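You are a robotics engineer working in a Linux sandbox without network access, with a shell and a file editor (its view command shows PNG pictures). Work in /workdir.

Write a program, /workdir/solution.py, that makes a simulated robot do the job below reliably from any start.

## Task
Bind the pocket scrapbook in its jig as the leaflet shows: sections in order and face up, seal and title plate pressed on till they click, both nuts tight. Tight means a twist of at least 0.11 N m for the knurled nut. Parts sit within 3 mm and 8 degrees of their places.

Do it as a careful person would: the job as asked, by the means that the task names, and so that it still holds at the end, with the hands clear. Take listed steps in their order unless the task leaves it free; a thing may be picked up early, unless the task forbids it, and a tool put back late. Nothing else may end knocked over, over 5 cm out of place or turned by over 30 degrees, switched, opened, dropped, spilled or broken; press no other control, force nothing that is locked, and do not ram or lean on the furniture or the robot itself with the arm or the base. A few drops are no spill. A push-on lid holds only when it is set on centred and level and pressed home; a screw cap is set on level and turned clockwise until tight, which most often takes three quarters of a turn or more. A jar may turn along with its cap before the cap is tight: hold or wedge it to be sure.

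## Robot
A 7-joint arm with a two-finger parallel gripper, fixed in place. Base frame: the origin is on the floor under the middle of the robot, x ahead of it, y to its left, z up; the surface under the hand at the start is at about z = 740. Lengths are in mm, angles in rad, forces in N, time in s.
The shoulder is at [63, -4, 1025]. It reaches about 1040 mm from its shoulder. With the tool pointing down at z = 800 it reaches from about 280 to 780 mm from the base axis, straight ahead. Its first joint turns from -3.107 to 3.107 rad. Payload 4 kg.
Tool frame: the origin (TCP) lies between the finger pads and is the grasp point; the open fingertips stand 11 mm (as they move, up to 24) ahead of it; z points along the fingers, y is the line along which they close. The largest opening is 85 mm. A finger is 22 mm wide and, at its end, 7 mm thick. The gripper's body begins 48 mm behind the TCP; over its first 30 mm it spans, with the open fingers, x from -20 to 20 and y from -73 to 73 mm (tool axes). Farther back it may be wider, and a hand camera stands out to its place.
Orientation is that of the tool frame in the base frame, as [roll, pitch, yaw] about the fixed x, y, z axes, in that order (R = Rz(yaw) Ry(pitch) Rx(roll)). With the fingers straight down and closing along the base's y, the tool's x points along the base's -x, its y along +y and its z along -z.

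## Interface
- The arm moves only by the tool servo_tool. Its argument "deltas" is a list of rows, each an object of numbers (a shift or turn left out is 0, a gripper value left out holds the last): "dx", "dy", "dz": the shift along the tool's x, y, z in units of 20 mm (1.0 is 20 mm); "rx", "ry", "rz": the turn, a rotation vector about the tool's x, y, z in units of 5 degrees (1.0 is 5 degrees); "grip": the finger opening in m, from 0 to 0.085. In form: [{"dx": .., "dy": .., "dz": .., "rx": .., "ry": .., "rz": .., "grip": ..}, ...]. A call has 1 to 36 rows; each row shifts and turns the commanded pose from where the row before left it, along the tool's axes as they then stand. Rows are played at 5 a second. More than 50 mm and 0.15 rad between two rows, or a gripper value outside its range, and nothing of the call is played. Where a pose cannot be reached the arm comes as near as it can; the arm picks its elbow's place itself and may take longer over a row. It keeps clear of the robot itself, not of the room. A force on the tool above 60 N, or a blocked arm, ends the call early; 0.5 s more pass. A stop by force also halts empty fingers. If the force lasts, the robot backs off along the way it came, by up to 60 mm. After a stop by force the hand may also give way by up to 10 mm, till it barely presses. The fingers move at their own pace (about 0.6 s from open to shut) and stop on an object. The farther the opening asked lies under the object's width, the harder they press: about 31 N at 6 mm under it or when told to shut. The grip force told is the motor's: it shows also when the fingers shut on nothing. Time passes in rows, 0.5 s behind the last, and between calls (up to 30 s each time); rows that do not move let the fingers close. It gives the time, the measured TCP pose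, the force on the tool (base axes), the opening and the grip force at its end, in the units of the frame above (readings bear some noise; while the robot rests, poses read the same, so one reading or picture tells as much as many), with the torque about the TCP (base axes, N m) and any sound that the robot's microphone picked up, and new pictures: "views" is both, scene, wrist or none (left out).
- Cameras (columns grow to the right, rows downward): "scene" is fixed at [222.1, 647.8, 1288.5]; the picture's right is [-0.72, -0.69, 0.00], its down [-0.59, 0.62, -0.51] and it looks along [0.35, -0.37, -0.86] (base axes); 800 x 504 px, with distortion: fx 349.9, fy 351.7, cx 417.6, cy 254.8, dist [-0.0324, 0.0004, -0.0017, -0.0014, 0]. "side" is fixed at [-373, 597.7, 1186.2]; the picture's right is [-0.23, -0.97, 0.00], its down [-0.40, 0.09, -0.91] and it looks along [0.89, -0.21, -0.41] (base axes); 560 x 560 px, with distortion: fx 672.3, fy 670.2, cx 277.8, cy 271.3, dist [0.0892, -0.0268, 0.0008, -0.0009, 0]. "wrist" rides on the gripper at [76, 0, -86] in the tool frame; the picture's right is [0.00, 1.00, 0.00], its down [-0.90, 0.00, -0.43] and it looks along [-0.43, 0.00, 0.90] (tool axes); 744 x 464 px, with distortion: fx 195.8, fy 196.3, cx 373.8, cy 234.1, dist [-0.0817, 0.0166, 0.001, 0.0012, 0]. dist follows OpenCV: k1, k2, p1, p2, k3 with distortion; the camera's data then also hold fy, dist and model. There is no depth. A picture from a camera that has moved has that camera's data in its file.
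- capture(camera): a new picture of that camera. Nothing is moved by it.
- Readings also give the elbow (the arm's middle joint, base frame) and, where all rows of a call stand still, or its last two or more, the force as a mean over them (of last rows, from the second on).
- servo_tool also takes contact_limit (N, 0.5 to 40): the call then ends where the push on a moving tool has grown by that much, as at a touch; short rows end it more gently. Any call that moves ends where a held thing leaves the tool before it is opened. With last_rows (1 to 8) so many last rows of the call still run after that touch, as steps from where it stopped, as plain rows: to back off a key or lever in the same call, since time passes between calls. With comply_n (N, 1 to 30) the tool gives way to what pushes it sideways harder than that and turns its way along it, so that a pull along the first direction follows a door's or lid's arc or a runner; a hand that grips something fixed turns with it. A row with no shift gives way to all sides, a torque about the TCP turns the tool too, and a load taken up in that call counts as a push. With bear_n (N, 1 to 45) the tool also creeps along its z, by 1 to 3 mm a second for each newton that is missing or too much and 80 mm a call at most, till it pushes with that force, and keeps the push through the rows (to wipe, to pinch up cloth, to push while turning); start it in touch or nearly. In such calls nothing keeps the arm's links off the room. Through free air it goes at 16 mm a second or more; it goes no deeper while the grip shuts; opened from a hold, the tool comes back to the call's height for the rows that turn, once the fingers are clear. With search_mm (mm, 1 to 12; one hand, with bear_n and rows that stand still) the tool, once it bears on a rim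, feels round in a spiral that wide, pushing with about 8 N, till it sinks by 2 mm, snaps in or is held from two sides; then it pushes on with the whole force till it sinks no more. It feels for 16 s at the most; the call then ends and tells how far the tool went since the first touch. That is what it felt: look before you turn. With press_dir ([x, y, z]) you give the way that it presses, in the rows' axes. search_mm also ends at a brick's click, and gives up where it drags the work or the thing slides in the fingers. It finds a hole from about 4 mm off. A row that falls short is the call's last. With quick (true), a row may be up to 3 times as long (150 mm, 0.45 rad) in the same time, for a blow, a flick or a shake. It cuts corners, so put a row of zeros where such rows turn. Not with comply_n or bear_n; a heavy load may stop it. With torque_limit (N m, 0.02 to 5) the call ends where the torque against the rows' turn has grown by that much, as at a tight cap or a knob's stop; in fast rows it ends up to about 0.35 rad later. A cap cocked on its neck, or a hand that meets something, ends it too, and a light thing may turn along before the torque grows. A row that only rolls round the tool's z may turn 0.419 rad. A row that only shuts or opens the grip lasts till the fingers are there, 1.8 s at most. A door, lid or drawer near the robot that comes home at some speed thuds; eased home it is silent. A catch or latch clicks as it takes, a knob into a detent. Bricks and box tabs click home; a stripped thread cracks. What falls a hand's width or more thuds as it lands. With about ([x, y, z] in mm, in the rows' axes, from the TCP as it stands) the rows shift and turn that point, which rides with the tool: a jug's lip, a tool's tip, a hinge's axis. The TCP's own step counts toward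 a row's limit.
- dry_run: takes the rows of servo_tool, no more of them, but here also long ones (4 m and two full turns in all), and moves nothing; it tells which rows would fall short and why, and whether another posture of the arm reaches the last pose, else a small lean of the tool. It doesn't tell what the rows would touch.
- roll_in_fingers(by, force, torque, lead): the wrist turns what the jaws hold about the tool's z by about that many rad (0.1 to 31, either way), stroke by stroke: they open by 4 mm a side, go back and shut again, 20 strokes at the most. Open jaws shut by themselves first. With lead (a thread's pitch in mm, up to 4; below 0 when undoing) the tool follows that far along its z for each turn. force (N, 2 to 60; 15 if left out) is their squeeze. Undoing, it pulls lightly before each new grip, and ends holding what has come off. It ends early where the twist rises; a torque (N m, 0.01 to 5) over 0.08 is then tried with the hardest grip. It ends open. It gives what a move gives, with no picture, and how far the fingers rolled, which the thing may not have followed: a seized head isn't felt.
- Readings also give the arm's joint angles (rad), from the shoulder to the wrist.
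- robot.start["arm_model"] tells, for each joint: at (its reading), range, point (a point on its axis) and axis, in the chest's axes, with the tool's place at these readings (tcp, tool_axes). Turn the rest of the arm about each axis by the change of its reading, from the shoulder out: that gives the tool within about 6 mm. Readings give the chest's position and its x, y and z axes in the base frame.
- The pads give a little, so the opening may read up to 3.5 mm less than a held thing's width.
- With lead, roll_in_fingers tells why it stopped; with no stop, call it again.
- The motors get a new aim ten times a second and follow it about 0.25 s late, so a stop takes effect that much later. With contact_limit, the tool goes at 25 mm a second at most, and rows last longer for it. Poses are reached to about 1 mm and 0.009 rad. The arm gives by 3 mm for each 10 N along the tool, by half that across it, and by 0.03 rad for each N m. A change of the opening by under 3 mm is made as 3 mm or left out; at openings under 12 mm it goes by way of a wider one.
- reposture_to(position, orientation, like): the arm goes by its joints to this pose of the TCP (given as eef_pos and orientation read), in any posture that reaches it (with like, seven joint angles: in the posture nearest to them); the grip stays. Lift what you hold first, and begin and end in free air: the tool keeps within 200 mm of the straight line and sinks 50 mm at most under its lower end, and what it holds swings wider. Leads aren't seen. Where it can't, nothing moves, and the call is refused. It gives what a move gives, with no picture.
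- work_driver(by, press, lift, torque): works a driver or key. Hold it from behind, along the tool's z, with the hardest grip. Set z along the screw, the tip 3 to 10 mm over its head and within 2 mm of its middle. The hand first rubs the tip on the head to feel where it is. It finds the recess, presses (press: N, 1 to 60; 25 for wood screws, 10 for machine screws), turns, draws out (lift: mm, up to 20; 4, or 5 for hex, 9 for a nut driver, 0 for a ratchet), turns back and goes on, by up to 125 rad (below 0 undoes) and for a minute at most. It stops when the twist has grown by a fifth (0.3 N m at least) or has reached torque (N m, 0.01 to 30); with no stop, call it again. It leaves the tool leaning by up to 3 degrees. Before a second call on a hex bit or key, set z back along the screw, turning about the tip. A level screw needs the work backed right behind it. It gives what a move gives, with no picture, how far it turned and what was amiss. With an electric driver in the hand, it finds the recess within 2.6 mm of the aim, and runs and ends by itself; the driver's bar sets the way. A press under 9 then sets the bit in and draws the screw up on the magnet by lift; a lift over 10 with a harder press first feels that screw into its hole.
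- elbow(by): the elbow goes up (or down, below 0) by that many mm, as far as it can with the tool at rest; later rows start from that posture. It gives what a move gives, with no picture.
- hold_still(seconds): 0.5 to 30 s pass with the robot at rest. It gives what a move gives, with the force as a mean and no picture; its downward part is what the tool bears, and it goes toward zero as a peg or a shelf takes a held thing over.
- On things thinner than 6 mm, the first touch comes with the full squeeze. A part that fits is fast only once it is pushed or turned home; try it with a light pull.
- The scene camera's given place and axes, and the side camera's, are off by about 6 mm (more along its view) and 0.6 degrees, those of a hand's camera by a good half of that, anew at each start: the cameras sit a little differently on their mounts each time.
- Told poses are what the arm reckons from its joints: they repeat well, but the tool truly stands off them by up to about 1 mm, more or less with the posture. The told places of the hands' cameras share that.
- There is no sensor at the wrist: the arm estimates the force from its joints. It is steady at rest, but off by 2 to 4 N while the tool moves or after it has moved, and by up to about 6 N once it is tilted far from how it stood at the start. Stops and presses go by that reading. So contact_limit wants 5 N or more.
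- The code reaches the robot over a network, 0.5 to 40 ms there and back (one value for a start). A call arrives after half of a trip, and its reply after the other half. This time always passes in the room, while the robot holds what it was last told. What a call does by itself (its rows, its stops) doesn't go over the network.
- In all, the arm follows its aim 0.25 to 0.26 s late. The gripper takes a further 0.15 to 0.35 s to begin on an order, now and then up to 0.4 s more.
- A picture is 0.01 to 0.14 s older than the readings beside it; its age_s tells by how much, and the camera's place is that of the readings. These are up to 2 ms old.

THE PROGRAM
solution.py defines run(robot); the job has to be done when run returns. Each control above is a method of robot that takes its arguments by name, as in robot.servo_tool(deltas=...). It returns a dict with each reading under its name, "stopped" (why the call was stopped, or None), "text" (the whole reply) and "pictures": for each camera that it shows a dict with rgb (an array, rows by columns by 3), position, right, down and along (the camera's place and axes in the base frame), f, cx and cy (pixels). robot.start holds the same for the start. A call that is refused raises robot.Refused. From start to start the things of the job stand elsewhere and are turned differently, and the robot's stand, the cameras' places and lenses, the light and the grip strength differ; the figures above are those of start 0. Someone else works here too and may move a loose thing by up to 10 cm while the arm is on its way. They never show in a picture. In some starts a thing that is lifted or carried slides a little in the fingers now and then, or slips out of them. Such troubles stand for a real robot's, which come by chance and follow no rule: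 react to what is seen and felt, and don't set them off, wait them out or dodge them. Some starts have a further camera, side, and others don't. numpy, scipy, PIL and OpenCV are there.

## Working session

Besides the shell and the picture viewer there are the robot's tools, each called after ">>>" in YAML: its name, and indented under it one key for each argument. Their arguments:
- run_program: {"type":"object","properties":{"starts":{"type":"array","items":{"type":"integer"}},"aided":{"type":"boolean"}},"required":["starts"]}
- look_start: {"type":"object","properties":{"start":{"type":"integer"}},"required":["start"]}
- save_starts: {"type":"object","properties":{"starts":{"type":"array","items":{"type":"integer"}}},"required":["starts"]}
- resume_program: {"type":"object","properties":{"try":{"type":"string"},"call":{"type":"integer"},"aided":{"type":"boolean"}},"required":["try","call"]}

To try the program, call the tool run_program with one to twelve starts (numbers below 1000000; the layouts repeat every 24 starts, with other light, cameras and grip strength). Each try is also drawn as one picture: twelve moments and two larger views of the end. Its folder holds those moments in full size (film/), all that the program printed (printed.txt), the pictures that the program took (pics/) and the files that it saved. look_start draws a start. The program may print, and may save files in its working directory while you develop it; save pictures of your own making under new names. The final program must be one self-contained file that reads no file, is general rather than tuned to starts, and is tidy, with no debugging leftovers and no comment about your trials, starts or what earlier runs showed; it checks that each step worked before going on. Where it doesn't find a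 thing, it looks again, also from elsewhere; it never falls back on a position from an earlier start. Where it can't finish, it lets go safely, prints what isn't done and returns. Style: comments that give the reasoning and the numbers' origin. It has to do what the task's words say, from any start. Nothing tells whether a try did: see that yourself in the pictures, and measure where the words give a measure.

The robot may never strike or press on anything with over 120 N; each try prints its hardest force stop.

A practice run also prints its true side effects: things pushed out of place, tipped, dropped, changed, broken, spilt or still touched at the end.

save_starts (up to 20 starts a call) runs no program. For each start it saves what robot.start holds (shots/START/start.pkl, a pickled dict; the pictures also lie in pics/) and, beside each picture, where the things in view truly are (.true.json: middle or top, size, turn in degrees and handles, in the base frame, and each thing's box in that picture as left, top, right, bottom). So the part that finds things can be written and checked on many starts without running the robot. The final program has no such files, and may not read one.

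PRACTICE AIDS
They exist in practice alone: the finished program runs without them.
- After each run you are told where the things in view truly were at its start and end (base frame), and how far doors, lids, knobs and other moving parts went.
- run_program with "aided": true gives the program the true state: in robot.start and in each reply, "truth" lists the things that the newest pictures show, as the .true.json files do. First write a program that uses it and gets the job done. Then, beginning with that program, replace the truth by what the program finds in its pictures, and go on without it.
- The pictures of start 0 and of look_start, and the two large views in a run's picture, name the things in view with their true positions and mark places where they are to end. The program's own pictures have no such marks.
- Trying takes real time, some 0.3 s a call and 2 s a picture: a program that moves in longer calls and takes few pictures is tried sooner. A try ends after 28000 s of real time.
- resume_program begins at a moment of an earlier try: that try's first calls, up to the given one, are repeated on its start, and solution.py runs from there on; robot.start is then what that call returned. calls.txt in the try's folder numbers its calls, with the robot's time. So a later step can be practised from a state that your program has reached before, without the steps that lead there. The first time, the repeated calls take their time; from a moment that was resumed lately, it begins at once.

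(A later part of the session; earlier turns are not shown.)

>>> run_program:
  starts: [193,201,204,205,206,207,208,209,211,212,213,214]

```text
start 193: the program ran to its end; ended at 1203 s after 639 calls; force stops 0; side effects: none; picture: runs/034_start193/film.png
truly, at the start (base frame, mm): binding jig middle [425.0, 470.0, 751.0], turned 0.0 degrees; back cover middle [299.0, 362.0, 780.0], turned 68.0 degrees; road map section middle [634.0, 502.0, 753.0], turned -1.0 degrees; marbled section middle [121.0, 389.0, 753.0], turned -4.0 degrees; ledger section middle [638.0, 362.0, 753.0], turned 3.0 degrees; bus ticket section middle [309.0, 513.0, 753.0], turned -6.0 degrees; postage section middle [722.0, 504.0, 753.0], turned -1.0 degrees; music section middle [209.0, 381.0, 753.0], turned -4.0 degrees; blue patterned section middle [546.0, 500.0, 753.0], turned 3.0 degrees; moth section middle [134.0, 529.0, 753.0], turned -6.0 degrees; dictionary section middle [726.0, 364.0, 753.0], turned -1.0 degrees; shell section middle [222.0, 521.0, 753.0], turned -4.0 degrees; front cover middle [550.0, 360.0, 753.0], turned 1.0 degrees; brass spine strip middle [422.0, 596.0, 752.0], turned 87.0 degrees; bee seal medallion middle [406.0, 315.0, 754.0], turned -10.0 degrees; title plate middle [469.0, 304.0, 753.0], turned -10.0 degrees
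truly, at the end (base frame, mm): binding jig middle [425.0, 470.0, 751.0], turned 0.0 degrees; back cover middle [425.0, 470.0, 789.0], turned 1.0 degrees; road map section middle [425.0, 469.0, 763.0], turned 1.0 degrees; marbled section middle [425.0, 470.0, 768.0], turned 1.0 degrees; ledger section middle [425.0, 470.0, 772.0], turned 1.0 degrees; bus ticket section middle [425.0, 470.0, 777.0], turned 0.0 degrees; postage section middle [425.0, 470.0, 781.0], turned 1.0 degrees; music section middle [425.0, 470.0, 785.0], turned 1.0 degrees; blue patterned section middle [425.0, 470.0, 790.0], turned 1.0 degrees; moth section middle [425.0, 470.0, 794.0], turned 0.0 degrees; dictionary section middle [425.0, 470.0, 799.0], turned 0.0 degrees; shell section middle [425.0, 470.0, 803.0], turned 1.0 degrees; front cover middle [425.0, 470.0, 808.0], turned 1.0 degrees; brass spine strip middle [406.0, 470.0, 810.0], turned -179.0 degrees; bee seal medallion middle [434.0, 446.0, 812.0], turned 3.0 degrees; title plate middle [433.0, 494.0, 811.0], turned 1.0 degrees
The scrapbook is bound.

start 201: the program ran to its end; ended at 946 s after 620 calls; force stops 0; side effects: none; picture: runs/034_start201/film.png
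truly, at the start (base frame, mm): binding jig middle [225.0, 570.0, 751.0], turned 0.0 degrees; back cover middle [65.0, 493.0, 783.0], turned -178.0 degrees; road map section middle [495.0, 581.0, 753.0], turned -11.0 degrees; marbled section middle [-89.0, 482.0, 753.0], turned -1.0 degrees; ledger section middle [472.0, 443.0, 753.0], turned -7.0 degrees; bus ticket section middle [92.0, 615.0, 753.0], turned -3.0 degrees; postage section middle [582.0, 567.0, 753.0], turned -11.0 degrees; music section middle [-1.0, 478.0, 753.0], turned -1.0 degrees; blue patterned section middle [408.0, 595.0, 753.0], turned -7.0 degrees; moth section middle [-83.0, 621.0, 753.0], turned -3.0 degrees; dictionary section middle [559.0, 429.0, 753.0], turned -11.0 degrees; shell section middle [4.0, 618.0, 753.0], turned -1.0 degrees; front cover middle [385.0, 457.0, 753.0], turned -9.0 degrees; brass spine strip middle [220.0, 727.0, 752.0], turned 81.0 degrees; bee seal medallion middle [225.0, 448.0, 754.0], turned -16.0 degrees; title plate middle [287.0, 430.0, 753.0], turned -16.0 degrees
truly, at the end (base frame, mm): binding jig middle [225.0, 570.0, 751.0], turned 0.0 degrees; back cover middle [226.0, 570.0, 789.0], turned 0.0 degrees; road map section middle [226.0, 571.0, 763.0], turned 0.0 degrees; marbled section middle [226.0, 571.0, 767.0], turned 0.0 degrees; ledger section middle [226.0, 570.0, 772.0], turned 0.0 degrees; bus ticket section middle [226.0, 570.0, 776.0], turned 0.0 degrees; postage section middle [226.0, 570.0, 781.0], turned 0.0 degrees; music section middle [226.0, 570.0, 785.0], turned 0.0 degrees; blue patterned section middle [226.0, 571.0, 789.0], turned 0.0 degrees; moth section middle [226.0, 570.0, 794.0], turned 0.0 degrees; dictionary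 section middle [226.0, 571.0, 798.0], turned 0.0 degrees; shell section middle [226.0, 571.0, 803.0], turned 0.0 degrees; front cover middle [226.0, 571.0, 807.0], turned 1.0 degrees; brass spine strip middle [223.0, 745.0, 748.0], turned 80.0 degrees; bee seal medallion middle [235.0, 548.0, 811.0], turned 1.0 degrees; title plate middle [234.0, 596.0, 811.0], turned 0.0 degrees
too long

start 204: the program ran to its end; ended at 1145 s after 586 calls; force stops 1, the hardest at 60 N; side effects: none; picture: runs/034_start204/film.png
truly, at the start (base frame, mm): binding jig middle [491.0, 244.0, 751.0], turned -45.0 degrees; back cover middle [265.0, 263.0, 783.0], turned -49.0 degrees; road map section middle [745.0, 120.0, 753.0], turned -50.0 degrees; marbled section middle [149.0, 395.0, 753.0], turned -48.0 degrees; ledger section middle [642.0, 26.0, 753.0], turned -46.0 degrees; bus ticket section middle [371.0, 355.0, 753.0], turned -50.0 degrees; postage section middle [805.0, 55.0, 753.0], turned -50.0 degrees; music section middle [207.0, 329.0, 753.0], turned -48.0 degrees; blue patterned section middle [686.0, 185.0, 753.0], turned -46.0 degrees; moth section middle [255.0, 487.0, 753.0], turned -50.0 degrees; dictionary section middle [701.0, -39.0, 753.0], turned -50.0 degrees; shell section middle [313.0, 421.0, 753.0], turned -48.0 degrees; front cover middle [582.0, 91.0, 753.0], turned -48.0 degrees; brass spine strip middle [608.0, 333.0, 752.0], turned 72.0 degrees; bee seal medallion middle [387.0, 132.0, 754.0], turned -59.0 degrees; title plate middle [420.0, 77.0, 753.0], turned -59.0 degrees
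truly, at the end (base frame, mm): binding jig middle [491.0, 244.0, 751.0], turned -45.0 degrees; back cover middle [491.0, 244.0, 789.0], turned -45.0 degrees; road map section middle [491.0, 244.0, 763.0], turned -44.0 degrees; marbled section middle [491.0, 244.0, 768.0], turned -44.0 degrees; ledger section middle [492.0, 244.0, 772.0], turned -44.0 degrees; bus ticket section middle [492.0, 244.0, 777.0], turned -44.0 degrees; postage section middle [492.0, 244.0, 781.0], turned -45.0 degrees; music section middle [491.0, 244.0, 785.0], turned -44.0 degrees; blue patterned section middle [491.0, 244.0, 790.0], turned -44.0 degrees; moth section middle [492.0, 244.0, 794.0], turned -45.0 degrees; dictionary section middle [491.0, 245.0, 799.0], turned -45.0 degrees; shell section middle [492.0, 245.0, 803.0], turned -44.0 degrees; front cover middle [492.0, 245.0, 808.0], turned -44.0 degrees; brass spine strip middle [477.0, 257.0, 810.0], turned 135.0 degrees; bee seal medallion middle [481.0, 221.0, 812.0], turned -45.0 degrees; title plate middle [515.0, 256.0, 811.0], turned -44.0 degrees
The scrapbook is bound.

start 205: the program ran to its end; ended at 1235 s after 690 calls; force stops 0; side effects: none; picture: runs/034_start205/film.png
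truly, at the start (base frame, mm): binding jig middle [633.0, 103.0, 751.0], turned -45.0 degrees; back cover middle [417.0, 67.0, 783.0], turned 157.0 degrees; road map section middle [820.0, -24.0, 753.0], turned -39.0 degrees; marbled section middle [330.0, 223.0, 753.0], turned -48.0 degrees; ledger section middle [737.0, -136.0, 753.0], turned -35.0 degrees; bus ticket section middle [552.0, 182.0, 753.0], turned -50.0 degrees; postage section middle [891.0, -77.0, 753.0], turned -39.0 degrees; music section middle [388.0, 157.0, 753.0], turned -48.0 degrees; blue patterned section middle [750.0, 28.0, 753.0], turned -35.0 degrees; moth section middle [436.0, 315.0, 753.0], turned -50.0 degrees; dictionary section middle [807.0, -189.0, 753.0], turned -39.0 degrees; shell section middle [494.0, 249.0, 753.0], turned -48.0 degrees; front cover middle [666.0, -84.0, 753.0], turned -37.0 degrees; brass spine strip middle [722.0, 186.0, 752.0], turned 36.0 degrees; bee seal medallion middle [503.0, -15.0, 754.0], turned -36.0 degrees; title plate middle [555.0, -53.0, 753.0], turned -36.0 degrees
truly, at the end (base frame, mm): binding jig middle [633.0, 102.0, 751.0], turned -45.0 degrees; back cover middle [633.0, 102.0, 789.0], turned -46.0 degrees; road map section middle [632.0, 102.0, 763.0], turned -45.0 degrees; marbled section middle [633.0, 102.0, 768.0], turned -45.0 degrees; ledger section middle [633.0, 102.0, 772.0], turned -45.0 degrees; bus ticket section middle [632.0, 102.0, 777.0], turned -46.0 degrees; postage section middle [633.0, 102.0, 781.0], turned -45.0 degrees; music section middle [633.0, 102.0, 785.0], turned -45.0 degrees; blue patterned section middle [633.0, 102.0, 790.0], turned -45.0 degrees; moth section middle [633.0, 102.0, 794.0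], turned -45.0 degrees; dictionary section middle [633.0, 102.0, 799.0], turned -45.0 degrees; shell section middle [633.0, 102.0, 803.0], turned -46.0 degrees; front cover middle [632.0, 102.0, 808.0], turned -46.0 degrees; brass spine strip middle [619.0, 115.0, 810.0], turned 134.0 degrees; bee seal medallion middle [622.0, 78.0, 812.0], turned -46.0 degrees; title plate middle [656.0, 112.0, 811.0], turned -46.0 degrees
The scrapbook is bound.

start 206: the program ran to its end; ended at 1068 s after 806 calls; force stops 1, the hardest at 60 N; side effects: none; picture: runs/034_start206/film.png
truly, at the start (base frame, mm): binding jig middle [385.0, -491.0, 751.0], turned -135.0 degrees; back cover middle [581.0, -152.0, 774.0], turned -167.0 degrees; road map section middle [252.0, -658.0, 753.0], turned -140.0 degrees; marbled section middle [498.0, -184.0, 753.0], turned -134.0 degrees; ledger section middle [158.0, -555.0, 753.0], turned -136.0 degrees; bus ticket section middle [474.0, -407.0, 753.0], turned -136.0 degrees; postage section middle [187.0, -717.0, 753.0], turned -140.0 degrees; music section middle [436.0, -246.0, 753.0], turned -134.0 degrees; blue patterned section middle [317.0, -599.0, 753.0], turned -136.0 degrees; moth section middle [598.0, -282.0, 753.0], turned -136.0 degrees; dictionary section middle [93.0, -614.0, 753.0], turned -140.0 degrees; shell section middle [536.0, -345.0, 753.0], turned -134.0 degrees; front cover middle [222.0, -495.0, 753.0], turned -138.0 degrees; brass spine strip middle [493.0, -551.0, 752.0], turned -31.0 degrees; bee seal medallion middle [281.0, -360.0, 754.0], turned -144.0 degrees; title plate middle [229.0, -397.0, 753.0], turned -144.0 degrees
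truly, at the end (base frame, mm): binding jig middle [386.0, -492.0, 751.0], turned -135.0 degrees; back cover middle [331.0, -542.0, 781.0], turned 51.0 degrees; road map section middle [327.0, -542.0, 804.0], turned 51.0 degrees; marbled section middle [328.0, -542.0, 800.0], turned 51.0 degrees; ledger section middle [329.0, -542.0, 796.0], turned 51.0 degrees; bus ticket section middle [329.0, -542.0, 791.0], turned 51.0 degrees; postage section middle [330.0, -542.0, 787.0], turned 51.0 degrees; music section middle [331.0, -542.0, 782.0], turned 51.0 degrees; blue patterned section middle [331.0, -542.0, 778.0], turned 51.0 degrees; moth section middle [332.0, -542.0, 774.0], turned 51.0 degrees; dictionary section middle [333.0, -542.0, 769.0], turned 51.0 degrees; shell section middle [333.0, -542.0, 765.0], turned 50.0 degrees; front cover middle [334.0, -542.0, 761.0], turned 50.0 degrees; brass spine strip middle [334.0, -548.0, 753.0], turned -151.0 degrees; bee seal medallion middle [322.0, -519.0, 755.0], turned 51.0 degrees; title plate middle [354.0, -556.0, 742.0], turned 44.0 degrees
too long

start 207: the program ran to its end; ended at 1099 s after 591 calls; force stops 0; side effects: none; picture: runs/034_start207/film.png
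truly, at the start (base frame, mm): binding jig middle [275.0, 520.0, 751.0], turned 0.0 degrees; back cover middle [151.0, 423.0, 783.0], turned 3.0 degrees; road map section middle [533.0, 562.0, 753.0], turned -10.0 degrees; marbled section middle [-24.0, 413.0, 753.0], turned 4.0 degrees; ledger section middle [514.0, 423.0, 753.0], turned -6.0 degrees; bus ticket section middle [143.0, 562.0, 753.0], turned 2.0 degrees; postage section middle [620.0, 550.0, 753.0], turned -10.0 degrees; music section middle [64.0, 418.0, 753.0], turned 4.0 degrees; blue patterned section middle [446.0, 574.0, 753.0], turned -6.0 degrees; moth section middle [-32.0, 552.0, 753.0], turned 2.0 degrees; dictionary section middle [601.0, 411.0, 753.0], turned -10.0 degrees; shell section middle [56.0, 557.0, 753.0], turned 4.0 degrees; front cover middle [426.0, 435.0, 753.0], turned -8.0 degrees; brass spine strip middle [281.0, 657.0, 752.0], turned 99.0 degrees; bee seal medallion middle [245.0, 374.0, 754.0], turned 22.0 degrees; title plate middle [304.0, 398.0, 753.0], turned 22.0 degrees
truly, at the end (base frame, mm): binding jig middle [275.0, 520.0, 751.0], turned 0.0 degrees; back cover middle [275.0, 520.0, 789.0], turned -1.0 degrees; road map section middle [275.0, 520.0, 763.0], turned 0.0 degrees; marbled section middle [275.0, 520.0, 768.0], turned 0.0 degrees; ledger section middle [275.0, 520.0, 772.0], turned -1.0 degrees; bus ticket section middle [275.0, 519.0, 777.0], turned 0.0 degrees; postage section middle [275.0, 520.0, 781.0], turned -1.0 degrees; music section middle [275.0, 520.0, 785.0], turned -1.0 degrees; blue patterned section middle [275.0, 520.0, 790.0], turned 0.0 degrees; moth section middle [275.0, 520.0, 794.0], turned 0.0 degrees; dictionary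 section middle [275.0, 520.0, 799.0], turned 0.0 degrees; shell section middle [275.0, 520.0, 803.0], turned 0.0 degrees; front cover middle [275.0, 521.0, 808.0], turned 0.0 degrees; brass spine strip middle [256.0, 519.0, 810.0], turned 180.0 degrees; bee seal medallion middle [284.0, 497.0, 812.0], turned -1.0 degrees; title plate middle [284.0, 545.0, 811.0], turned 0.0 degrees
The scrapbook is bound.

start 208: the program ran to its end; ended at 1192 s after 631 calls; force stops 1, the hardest at 60 N; side effects: none; picture: runs/034_start208/film.png
truly, at the start (base frame, mm): binding jig middle [325.0, 470.0, 751.0], turned 0.0 degrees; back cover middle [161.0, 389.0, 783.0], turned 19.0 degrees; road map section middle [520.0, 467.0, 753.0], turned 0.0 degrees; marbled section middle [-4.0, 375.0, 753.0], turned 0.0 degrees; ledger section middle [525.0, 327.0, 753.0], turned 4.0 degrees; bus ticket section middle [174.0, 512.0, 753.0], turned -2.0 degrees; postage section middle [608.0, 470.0, 753.0], turned 0.0 degrees; music section middle [84.0, 373.0, 753.0], turned 0.0 degrees; blue patterned section middle [432.0, 464.0, 753.0], turned 4.0 degrees; moth section middle [-2.0, 515.0, 753.0], turned -2.0 degrees; dictionary section middle [613.0, 331.0, 753.0], turned 0.0 degrees; shell section middle [86.0, 513.0, 753.0], turned 0.0 degrees; front cover middle [437.0, 324.0, 753.0], turned 2.0 degrees; brass spine strip middle [304.0, 589.0, 752.0], turned 88.0 degrees; bee seal medallion middle [258.0, 339.0, 754.0], turned -14.0 degrees; title plate middle [320.0, 323.0, 753.0], turned -14.0 degrees
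truly, at the end (base frame, mm): binding jig middle [325.0, 470.0, 751.0], turned 0.0 degrees; back cover middle [325.0, 470.0, 789.0], turned 0.0 degrees; road map section middle [325.0, 470.0, 763.0], turned 1.0 degrees; marbled section middle [325.0, 470.0, 768.0], turned 0.0 degrees; ledger section middle [325.0, 471.0, 772.0], turned 0.0 degrees; bus ticket section middle [325.0, 471.0, 777.0], turned 1.0 degrees; postage section middle [325.0, 471.0, 781.0], turned 0.0 degrees; music section middle [326.0, 471.0, 785.0], turned 0.0 degrees; blue patterned section middle [325.0, 470.0, 790.0], turned 0.0 degrees; moth section middle [325.0, 470.0, 794.0], turned 0.0 degrees; dictionary section middle [325.0, 470.0, 799.0], turned 1.0 degrees; shell section middle [325.0, 470.0, 803.0], turned 0.0 degrees; front cover middle [325.0, 470.0, 808.0], turned 0.0 degrees; brass spine strip middle [306.0, 470.0, 810.0], turned -180.0 degrees; bee seal medallion middle [334.0, 446.0, 812.0], turned 2.0 degrees; title plate middle [334.0, 494.0, 811.0], turned 0.0 degrees
The scrapbook is bound.

start 209: the program ran to its end; ended at 1137 s after 603 calls; force stops 0; side effects: none; picture: runs/034_start209/film.png
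truly, at the start (base frame, mm): binding jig middle [325.0, 520.0, 751.0], turned 0.0 degrees; back cover middle [-59.0, 454.0, 772.0], turned 5.0 degrees; road map section middle [563.0, 531.0, 753.0], turned 0.0 degrees; marbled section middle [25.0, 402.0, 753.0], turned 0.0 degrees; ledger section middle [568.0, 391.0, 753.0], turned 4.0 degrees; bus ticket section middle [204.0, 538.0, 753.0], turned -2.0 degrees; postage section middle [651.0, 535.0, 753.0], turned 0.0 degrees; music section middle [113.0, 400.0, 753.0], turned 0.0 degrees; blue patterned section middle [475.0, 528.0, 753.0], turned 4.0 degrees; moth section middle [28.0, 542.0, 753.0], turned -2.0 degrees; dictionary section middle [656.0, 395.0, 753.0], turned 0.0 degrees; shell section middle [116.0, 540.0, 753.0], turned 0.0 degrees; front cover middle [481.0, 388.0, 753.0], turned 2.0 degrees; brass spine strip middle [323.0, 647.0, 752.0], turned 87.0 degrees; bee seal medallion middle [297.0, 378.0, 754.0], turned -15.0 degrees; title plate middle [358.0, 361.0, 753.0], turned -15.0 degrees
truly, at the end (base frame, mm): binding jig middle [325.0, 520.0, 751.0], turned 0.0 degrees; back cover middle [325.0, 520.0, 789.0], turned 0.0 degrees; road map section middle [325.0, 520.0, 763.0], turned 1.0 degrees; marbled section middle [325.0, 521.0, 768.0], turned 1.0 degrees; ledger section middle [325.0, 520.0, 772.0], turned 0.0 degrees; bus ticket section middle [325.0, 520.0, 777.0], turned 0.0 degrees; postage section middle [325.0, 520.0, 781.0], turned 1.0 degrees; music section middle [324.0, 520.0, 785.0], turned 1.0 degrees; blue patterned section middle [325.0, 520.0, 790.0], turned 0.0 degrees; moth section middle [325.0, 521.0, 794.0], turned 1.0 degrees; dictionary section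 middle [324.0, 521.0, 799.0], turned 0.0 degrees; shell section middle [325.0, 520.0, 803.0], turned 1.0 degrees; front cover middle [325.0, 520.0, 808.0], turned 1.0 degrees; brass spine strip middle [306.0, 520.0, 810.0], turned -179.0 degrees; bee seal medallion middle [334.0, 497.0, 812.0], turned 0.0 degrees; title plate middle [333.0, 545.0, 811.0], turned 0.0 degrees
The scrapbook is bound.

start 211: the program ran to its end; ended at 1252 s after 673 calls; force stops 0; side effects: none; picture: runs/034_start211/film.png
truly, at the start (base frame, mm): binding jig middle [622.0, 158.0, 751.0], turned -31.0 degrees; back cover middle [420.0, 206.0, 783.0], turned -29.0 degrees; road map section middle [808.0, 7.0, 753.0], turned -48.0 degrees; marbled section middle [292.0, 311.0, 753.0], turned -41.0 degrees; ledger section middle [706.0, -90.0, 753.0], turned -44.0 degrees; bus ticket section middle [517.0, 298.0, 753.0], turned -43.0 degrees; postage section middle [868.0, -57.0, 753.0], turned -48.0 degrees; music section middle [358.0, 253.0, 753.0], turned -41.0 degrees; blue patterned section middle [747.0, 71.0, 753.0], turned -44.0 degrees; moth section middle [386.0, 416.0, 753.0], turned -43.0 degrees; dictionary section middle [767.0, -153.0, 753.0], turned -48.0 degrees; shell section middle [451.0, 357.0, 753.0], turned -41.0 degrees; front cover middle [646.0, -26.0, 753.0], turned -46.0 degrees; brass spine strip middle [798.0, 221.0, 752.0], turned 47.0 degrees; bee seal medallion middle [507.0, 83.0, 754.0], turned -35.0 degrees; title plate middle [559.0, 46.0, 753.0], turned -35.0 degrees
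truly, at the end (base frame, mm): binding jig middle [622.0, 158.0, 751.0], turned -31.0 degrees; back cover middle [622.0, 158.0, 789.0], turned -30.0 degrees; road map section middle [622.0, 158.0, 763.0], turned -30.0 degrees; marbled section middle [621.0, 157.0, 768.0], turned -31.0 degrees; ledger section middle [622.0, 157.0, 772.0], turned -30.0 degrees; bus ticket section middle [622.0, 157.0, 777.0], turned -31.0 degrees; postage section middle [622.0, 157.0, 781.0], turned -30.0 degrees; music section middle [622.0, 157.0, 785.0], turned -30.0 degrees; blue patterned section middle [622.0, 157.0, 790.0], turned -30.0 degrees; moth section middle [622.0, 158.0, 794.0], turned -31.0 degrees; dictionary section middle [622.0, 158.0, 799.0], turned -30.0 degrees; shell section middle [622.0, 158.0, 803.0], turned -30.0 degrees; front cover middle [622.0, 158.0, 808.0], turned -31.0 degrees; brass spine strip middle [605.0, 167.0, 810.0], turned 149.0 degrees; bee seal medallion middle [617.0, 132.0, 812.0], turned -30.0 degrees; title plate middle [642.0, 174.0, 811.0], turned -31.0 degrees
The scrapbook is bound.

start 212: the program ran to its end; ended at 1150 s after 617 calls; force stops 1, the hardest at 60 N; side effects: none; picture: runs/034_start212/film.png
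truly, at the start (base frame, mm): binding jig middle [375.0, 470.0, 751.0], turned 0.0 degrees; back cover middle [211.0, 329.0, 783.0], turned 150.0 degrees; road map section middle [583.0, 479.0, 753.0], turned 11.0 degrees; marbled section middle [28.0, 356.0, 753.0], turned 4.0 degrees; ledger section middle [615.0, 342.0, 753.0], turned 15.0 degrees; bus ticket section middle [197.0, 505.0, 753.0], turned 2.0 degrees; postage section middle [668.0, 499.0, 753.0], turned 11.0 degrees; music section middle [116.0, 361.0, 753.0], turned 4.0 degrees; blue patterned section middle [497.0, 458.0, 753.0], turned 15.0 degrees; moth section middle [21.0, 496.0, 753.0], turned 2.0 degrees; dictionary section middle [700.0, 363.0, 753.0], turned 11.0 degrees; shell section middle [109.0, 501.0, 753.0], turned 4.0 degrees; front cover middle [529.0, 322.0, 753.0], turned 13.0 degrees; brass spine strip middle [430.0, 615.0, 752.0], turned 63.0 degrees; bee seal medallion middle [309.0, 325.0, 754.0], turned 16.0 degrees; title plate middle [371.0, 343.0, 753.0], turned 16.0 degrees
truly, at the end (base frame, mm): binding jig middle [375.0, 470.0, 751.0], turned 0.0 degrees; back cover middle [375.0, 470.0, 789.0], turned 0.0 degrees; road map section middle [375.0, 470.0, 763.0], turned 0.0 degrees; marbled section middle [375.0, 470.0, 768.0], turned 0.0 degrees; ledger section middle [375.0, 470.0, 772.0], turned 0.0 degrees; bus ticket section middle [375.0, 470.0, 777.0], turned 0.0 degrees; postage section middle [375.0, 470.0, 781.0], turned 0.0 degrees; music section middle [375.0, 470.0, 785.0], turned -1.0 degrees; blue patterned section middle [375.0, 469.0, 790.0], turned 0.0 degrees; moth section middle [375.0, 470.0, 794.0], turned 0.0 degrees; dictionary section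 middle [375.0, 470.0, 799.0], turned 0.0 degrees; shell section middle [374.0, 470.0, 803.0], turned 0.0 degrees; front cover middle [374.0, 470.0, 808.0], turned 0.0 degrees; brass spine strip middle [356.0, 470.0, 810.0], turned 180.0 degrees; bee seal medallion middle [383.0, 446.0, 812.0], turned 1.0 degrees; title plate middle [383.0, 494.0, 811.0], turned -1.0 degrees
The scrapbook is bound.

start 213: the program ran to its end; ended at 1159 s after 659 calls; force stops 0; side effects: none; picture: runs/034_start213/film.png
truly, at the start (base frame, mm): binding jig middle [425.0, 470.0, 751.0], turned 0.0 degrees; back cover middle [312.0, 372.0, 783.0], turned 4.0 degrees; road map section middle [655.0, 475.0, 753.0], turned -1.0 degrees; marbled section middle [139.0, 339.0, 753.0], turned 9.0 degrees; ledger section middle [659.0, 335.0, 753.0], turned 3.0 degrees; bus ticket section middle [295.0, 501.0, 753.0], turned 7.0 degrees; postage section middle [743.0, 477.0, 753.0], turned -1.0 degrees; music section middle [226.0, 350.0, 753.0], turned 9.0 degrees; blue patterned section middle [567.0, 472.0, 753.0], turned 3.0 degrees; moth section middle [120.0, 477.0, 753.0], turned 7.0 degrees; dictionary section middle [747.0, 337.0, 753.0], turned -1.0 degrees; shell section middle [207.0, 489.0, 753.0], turned 9.0 degrees; front cover middle [571.0, 332.0, 753.0], turned 1.0 degrees; brass spine strip middle [444.0, 621.0, 752.0], turned 61.0 degrees; bee seal medallion middle [412.0, 351.0, 754.0], turned 1.0 degrees; title plate middle [476.0, 353.0, 753.0], turned 1.0 degrees
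truly, at the end (base frame, mm): binding jig middle [425.0, 470.0, 751.0], turned 0.0 degrees; back cover middle [426.0, 470.0, 789.0], turned 0.0 degrees; road map section middle [426.0, 471.0, 763.0], turned 0.0 degrees; marbled section middle [426.0, 470.0, 767.0], turned 0.0 degrees; ledger section middle [426.0, 470.0, 772.0], turned 0.0 degrees; bus ticket section middle [426.0, 470.0, 776.0], turned 0.0 degrees; postage section middle [426.0, 470.0, 781.0], turned 0.0 degrees; music section middle [425.0, 471.0, 785.0], turned 0.0 degrees; blue patterned section middle [426.0, 470.0, 789.0], turned 0.0 degrees; moth section middle [426.0, 471.0, 794.0], turned 0.0 degrees; dictionary section middle [425.0, 470.0, 798.0], turned 0.0 degrees; shell section middle [426.0, 470.0, 803.0], turned 0.0 degrees; front cover middle [426.0, 471.0, 807.0], turned 0.0 degrees; brass spine strip middle [444.0, 621.0, 752.0], turned 61.0 degrees; bee seal medallion middle [412.0, 351.0, 754.0], turned 1.0 degrees; title plate middle [473.0, 384.0, 743.0], turned 1.0 degrees
too long

start 214: the program ran to its end; ended at 1116 s after 588 calls; force stops 1, the hardest at 60 N; side effects: none; picture: runs/034_start214/film.png
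truly, at the start (base frame, mm): binding jig middle [425.0, 470.0, 751.0], turned 0.0 degrees; back cover middle [310.0, 362.0, 783.0], turned 3.0 degrees; road map section middle [617.0, 453.0, 753.0], turned -2.0 degrees; marbled section middle [134.0, 353.0, 753.0], turned 4.0 degrees; ledger section middle [618.0, 313.0, 753.0], turned 2.0 degrees; bus ticket section middle [302.0, 502.0, 753.0], turned 2.0 degrees; postage section middle [705.0, 454.0, 753.0], turned -2.0 degrees; music section middle [222.0, 358.0, 753.0], turned 4.0 degrees; blue patterned section middle [529.0, 453.0, 753.0], turned 2.0 degrees; moth section middle [127.0, 493.0, 753.0], turned 2.0 degrees; dictionary section middle [706.0, 314.0, 753.0], turned -2.0 degrees; shell section middle [214.0, 498.0, 753.0], turned 4.0 degrees; front cover middle [530.0, 313.0, 753.0], turned 0.0 degrees; brass spine strip middle [461.0, 578.0, 752.0], turned 91.0 degrees; bee seal medallion middle [395.0, 355.0, 754.0], turned -14.0 degrees; title plate middle [457.0, 339.0, 753.0], turned -14.0 degrees
truly, at the end (base frame, mm): binding jig middle [425.0, 470.0, 751.0], turned 0.0 degrees; back cover middle [425.0, 470.0, 789.0], turned 0.0 degrees; road map section middle [425.0, 470.0, 763.0], turned 0.0 degrees; marbled section middle [425.0, 470.0, 768.0], turned 0.0 degrees; ledger section middle [425.0, 470.0, 772.0], turned 1.0 degrees; bus ticket section middle [424.0, 470.0, 777.0], turned 0.0 degrees; postage section middle [425.0, 470.0, 781.0], turned 0.0 degrees; music section middle [425.0, 470.0, 785.0], turned 0.0 degrees; blue patterned section middle [425.0, 471.0, 790.0], turned 0.0 degrees; moth section middle [425.0, 470.0, 794.0], turned 0.0 degrees; dictionary section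 middle [424.0, 470.0, 799.0], turned 0.0 degrees; shell section middle [425.0, 470.0, 803.0], turned 0.0 degrees; front cover middle [425.0, 470.0, 808.0], turned 1.0 degrees; brass spine strip middle [405.0, 470.0, 810.0], turned -180.0 degrees; bee seal medallion middle [434.0, 446.0, 812.0], turned 0.0 degrees; title plate middle [433.0, 494.0, 811.0], turned 1.0 degrees
The scrapbook is bound.
```

```bash
cd /workdir/runs && for s in 204 208 212 214 206; do grep -B3 -A2 -H "STOP.*60" 034_start$s/log.txt | cut -c1-210|head -8; done; echo; awk '/== thread brass/{p=1} p' 034_start206/log.txt | cut -c1-200 | head -70
```

```text
034_start204/log.txt-[548 c415 v145]   feel touch True above goal 4.8 side [1.11 0.07] F [0.0, 1.7, 1.5]
034_start204/log.txt-[548 c415 v145]  TOUCH 0.8
034_start204/log.txt-[549 c416 v145]   bear 12 (10.4,26.2,836.3 y-0.1 t0.6) [-0.4, 0.8, 12.0] False
034_start204/log.txt:[550 c417 v145] STOP stopped in row 2: the force on the tool passed its limit at 60 N (the readings are from after the stop); the c (10.2,26.3,836.6 y-0.1 t0.5) [-2.3, 0.1, 3.9] 0.0
034_start204/log.txt-[550 c417 v145] HEARD ['heard: snap'] [-2.3, 0.1, 3.9]
034_start204/log.txt-[550 c417 v145]   bear 24 (10.2,26.3,836.6 y-0.1 t0.5) [-2.3, 0.1, 3.9] True
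034_start208/log.txt-[586 c451 v150]   feel touch True above goal 4.0 side [0.23 0.71] F [0.3, -0.6, -0.4]
034_start208/log.txt-[586 c451 v150]  TOUCH 0.0
034_start208/log.txt-[588 c452 v150]   bear 12 (10.7,-22.1,837.2 y89.5 t0.1) [-1.3, -4.1, 12.8] False
034_start208/log.txt:[589 c453 v150] STOP stopped in row 3: the force on the tool passed its limit at 60 N (the readings are from after the stop); the c (10.0,-22.6,837.7 y89.5 t0.1) [-0.5, -0.6, 2.1] 0.0
034_start208/log.txt-[589 c453 v150] HEARD ['heard: snap'] [-0.5, -0.6, 2.1]
034_start208/log.txt-[589 c453 v150]   bear 24 (10.0,-22.6,837.7 y89.5 t0.1) [-0.5, -0.6, 2.1] True
034_start212/log.txt-[582 c458 v153]   feel touch True above goal 4.2 side [ 0.03 -0.44] F [-0.5, -0.6, 1.3]
034_start212/log.txt-[582 c458 v153]  TOUCH 0.2
034_start212/log.txt-[584 c459 v153]   bear 12 (10.7,-23.3,838.0 y89.7 t0.2) [-2.8, -3.2, 12.2] False
034_start212/log.txt:[585 c460 v153] STOP stopped in row 3: the force on the tool passed its limit at 60 N (the readings are from after the stop); the c (10.6,-23.3,838.1 y89.8 t0.1) [0.1, -2.4, 2.2] 0.0
034_start212/log.txt-[585 c460 v153] HEARD ['heard: snap'] [0.1, -2.4, 2.2]
034_start212/log.txt-[585 c460 v153]   bear 24 (10.6,-23.3,838.1 y89.8 t0.1) [0.1, -2.4, 2.2] True
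034_start214/log.txt-[577 c447 v152]   feel touch False above goal 4.0 side [0.4  0.44] F [-1.7, -1.4, 4.8]
034_start214/log.txt-[577 c447 v152]  TOUCH 0.0
034_start214/log.txt-[578 c448 v152]   bear 12 (10.6,-23.2,838.3 y90.1 t0.3) [-2.7, -2.9, 11.1] False
034_start214/log.txt:[579 c449 v152] STOP stopped in row 3: the force on the tool passed its limit at 60 N (the readings are from after the stop); the c (10.4,-23.0,838.6 y90.0 t0.2) [-0.6, -1.2, 1.7] 0.0
034_start214/log.txt-[579 c449 v152] HEARD ['heard: snap'] [-0.6, -1.2, 1.7]
034_start214/log.txt-[579 c449 v152]   bear 24 (10.4,-23.0,838.6 y90.0 t0.2) [-0.6, -1.2, 1.7] True
034_start206/log.txt-[581 c463 v148]   feel touch False above goal 3.8 side [-0.34 -0.53] F [-1.9, 2.4, 3.9]
034_start206/log.txt-[581 c463 v148]  TOUCH -0.2
034_start206/log.txt-[582 c464 v148]   bear 12 (10.6,-22.6,838.0 y89.5 t0.4) [-3.2, 3.0, 11.5] False
034_start206/log.txt:[584 c465 v148] STOP stopped in row 3: the force on the tool passed its limit at 60 N (the readings are from after the stop); the c (10.2,-23.4,838.3 y89.7 t0.4) [-1.4, 1.1, 3.7] 0.0
034_start206/log.txt-[584 c465 v148] HEARD ['heard: snap'] [-1.4, 1.1, 3.7]
034_start206/log.txt-[584 c465 v148]   bear 24 (10.2,-23.4,838.3 y89.7 t0.4) [-1.4, 1.1, 3.7] True

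[584 c466 v148] == thread brass strip cpu 57
[587 c470 v150]   bookfit 2 [-0.58  0.26] 1.1 sup 0.69 shown 0.97
[589 c472 v151]   note brass strip []
[594 c474 v152]   note brass strip []
[600 c476 v153]   note brass strip [('(-33.7,117.7,753.5 y-75.8 t0.7)', 0.95)]
[608 c478 v154]   note brass strip [('(-33.2,118.3,752.3 y-75.8 t1.6)', 0.95), ('(-100.7,98.1,751.9 y-70.5 t1.0)', 0.55)]
[609 c480 v155]   locate q 0.85 (-33.0,118.4,754.1 y-75.9 t0.0) from (-33.2,118.3,752.3 y-75.8 t1.6)
[611 c481 v155]  grasp brass strip (-33.0,118.4,754.1 y-75.9 t0.0) side 90 lean [0. 0.] roll -69 cover 6.0 open 25 at [0. 0.] doubt 1.0
[614 c484 v155]   grip 6 16.0 [-0.7, 0.5, 0.5]
[614 c485 v156]   hold [ 0.27 -0.16  0.23] [-0.24 -0.09  0.  ] sup 0.8 0.8 op 16.0
[616 c487 v157]   bookfit 1 [ 0.16 -1.68] -0.4 sup 0.72 shown 0.84
[622 c489 v158]   hold [ 0.27 -0.16  0.23] [-0.24 -0.09  0.  ] sup 0.78 0.77 op 16.0
[622 c489 v158]   bookfit 1 [-0.09 -0.5 ] -0.2 sup 0.72 shown 0.4
[629 c494 v158]   feel slide_on False above goal -0.4 side [ 0.36 -0.08] F [-0.4, 0.8, -1.0]
[629 c495 v159]   hold [ 0.27 -0.16  0.23] [-0.24 -0.09  0.  ] sup 0.72 0.75 op 16.0
[629 c495 v159]   bookfit 1 [ 0.21 -0.44] -0.1 sup 0.82 shown 0.35
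[630 c496 v159]   feel slide_on False above goal 0.5 side [ 0.36 -0.28] F [-0.7, -0.2, -0.8]
[633 c501 v161]   on_book [-0.25 -0.58  2.89] [-2.9   1.24  0.29] sup 0.73 q 0.0
[638 c503 v161]   feel touch False above goal 3.6 side [ 0.08 -0.32] F [-1.1, 1.6, 4.2]
[638 c503 v161]  TOUCH -0.4
[639 c504 v161]   bear 10 (-15.6,1.2,834.4 y90.8 t0.3) [-2.5, 3.8, 10.4] False
[640 c505 v161] == screw_on_nut cpu 69
[645 c510 v163]   bookfit 2 [ 0.24 -0.38] 0.1 sup 0.71 shown 0.94
[646 c512 v164]   note nut [('(179.2,117.2,750.5 y134.9 t0.0)', 0.94), ('(-133.8,85.7,750.5 y134.9 t0.0)', 0.7)]
[651 c515 v165]   note nut [('(178.3,116.8,750.5 y134.9 t0.0)', 0.94)]
[652 c517 v166]   locate q 0.8 (178.6,117.5,753.5 y134.9 t0.0) from (178.3,116.8,750.5 y134.9 t0.0)
[653 c518 v166]  grasp nut (178.6,117.5,753.5 y134.9 t0.0) side 285 lean [ 0. 10.] roll -7 cover 9.5 open 30 at [ 0. -2.] doubt 1.3
[658 c521 v166]   reach_down True (178.6,117.5,753.5 y134.9 t0.0) over goal -1.2
[659 c522 v166]   grip 6 16.0 [0.5, -0.9, -1.6]
[659 c523 v167]   hold [ 0.18 -0.68  1.47] [-0.45 -0.21  0.13] seen [-0.25 -0.79  1.44] sup 0.87 0.87 op 16.0
[668 c528 v167]   feel put_down True above goal 7.9 side [-0.15 -0.47] F [-1.4, 1.2, -1.0]
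[670 c530 v167]  SET ASIDE at (212.3,23.9,753.5 y42.1 t0.0)
[676 c535 v168]   note nut [('(212.5,24.2,753.5 y134.9 t0.0)', 0.94)]
[679 c538 v169]   note nut [('(212.2,24.3,753.4 y134.9 t0.0)', 0.94)]
[680 c540 v170]   locate q 0.71 (212.2,24.3,753.5 y134.9 t0.0) from (212.2,24.3,753.4 y134.9 t0.0)
[682 c541 v170]  grasp nut (212.2,24.3,753.5 y134.9 t0.0) side 285 lean [0. 0.] roll -1 cover 9.0 open 30 at [0. 0.] doubt 1.3
[685 c543 v170]   feel reach_down True above goal 6.0 side [0.21 0.11] F [-0.8, 0.6, -0.7]
[686 c544 v170]   reach_down True (212.2,24.3,754.6 y134.9 t0.0) over goal 0.1
[687 c545 v170]   grip 6 16.0 [-0.3, -0.1, -1.6]
[687 c546 v171]   hold [-0.03  0.1  -0.02] [0.64 0.27 0.01] seen [-0.31  0.91  0.14] sup 0.85 0.84 op 16.0
[690 c549 v172]   bookfit 1 [-0.87 -0.14] 0.4 sup 0.62 shown 0.44
[697 c551 v173]   hold [-0.03  0.1  -0.02] [0.64 0.27 0.01] seen [-0.31  0.91  0.14] sup 0.74 0.79 op 16.0
[697 c551 v173]   bookfit 1 [-0.27  1.43] -0.3 sup 0.73 shown 0.5
[702 c555 v173]   offer (0, 0, 0) (-18.6,35.3,852.8 y75.5 t0.7) goal (-18.9,35.4,836.8 y75.6 t0.7)
[705 c557 v173]   feel set_nut False above goal 4.9 side [ 0.26 -0.17] F [-2.3, 2.3, 4.1]
[705 c557 v173] SETBACK the nut meets no post
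[705 c557 v173]  recover NoneType (-18.9,35.7,841.7 y75.5 t1.1) 16.0
[715 c560 v173]   feel put_down True above goal 4.9 side [-0.09  0.5 ] F [-0.9, -0.3, 0.0]
[718 c562 v173]  SET ASIDE at (-122.7,3.6,753.5 y45.0 t0.0)
[724 c567 v175]   bookfit 2 [-0.37  0.37] 0.2 sup 0.75 shown 0.94
[726 c569 v176]   note nut [('(-122.4,3.4,753.5 y134.9 t0.0)', 0.94), ('(-133.8,85.7,750.5 y134.9 t0.0)', 0.7)]
[729 c572 v177]   note nut [('(-123.1,2.8,753.5 y134.9 t0.0)', 0.94), ('(-133.8,85.7,750.5 y134.9 t0.0)', 0.7), ('(-86.2,-59.0,753.5 y134.9 t0.0)', 0.58)]
[731 c574 v178]   locate q 0.8 (-123.1,3.0,756.5 y134.9 t0.0) from (-123.1,2.8,753.5 y134.9 t0.0)
[732 c575 v178]  grasp nut (-123.1,3.0,756.5 y134.9 t0.0) side 315 lean [0. 0.] roll -1 cover 9.0 open 30 at [0. 0.] doubt 1.3
[736 c578 v178]   reach_down True (-123.1,3.0,756.5 y134.9 t0.0) over goal -1.3
[738 c579 v178]   grip 6 14.7 [-1.5, 0.7, -1.6]
[738 c580 v179]   hold [ 0.1  -0.1   1.42] [-0.1   0.02  0.32] seen [ 0.44 -0.83  1.29] sup 0.87 0.89 op 14.7
[739 c582 v180]   bookfit 1 [-0.1  -0.23] 0.6 sup 0.65 shown 0.59
[746 c584 v181]   hold [ 0.1  -0.1   1.42] [-0.1   0.02  0.32] seen [ 0.44 -0.83  1.29] sup 0.67 0.74 op 14.7
[746 c584 v181]   bookfit 1 [-0.46  0.36] -0.3 sup 0.76 shown 0.44
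[747 c585 v181]   offer (0, 0, 0) (-19.3,35.7,851.3 y75.7 t0.3) goal (-19.4,35.7,835.4 y75.5 t0.1)
[749 c587 v181]   feel set_nut True above goal 11.8 side [0.02 0.15] F [0.2, 0.9, -0.8]
[751 c588 v181]   bear 8 (-19.3,35.2,842.5 y75.2 t0.4) [-1.7, 2.2, 2.4] False
[758 c594 v181]   feel set_nut True above goal 11.5 side [ 0.26 -0.73] F [1.4, 1.2, -0.2]
[759 c595 v181]   bear 8 (-18.7,37.8,846.8 y75.5 t0.3) [-0.5, 4.3, 8.2] False
[763 c599 v181]   feel set_nut True above goal 11.3 side [-0.42  0.33] F [1.2, -0.6, -0.1]
[765 c600 v181]   bear 8 (-19.5,34.8,846.7 y75.5 t0.1) [0.0, 1.3, 7.7] False
[771 c606 v181]   feel set_nut True above goal 11.2 side [-0.06  0.21] F [0.4, 0.7, -1.5]
[773 c607 v181]   bear 8 (-18.1,35.4,846.5 y75.1 t0.3) [-0.8, 3.5, 7.3] False
[781 c614 v181]   feel set_nut True above goal 11.5 side [0.5  0.19] F [-3.1, -0.2, -1.0]
```

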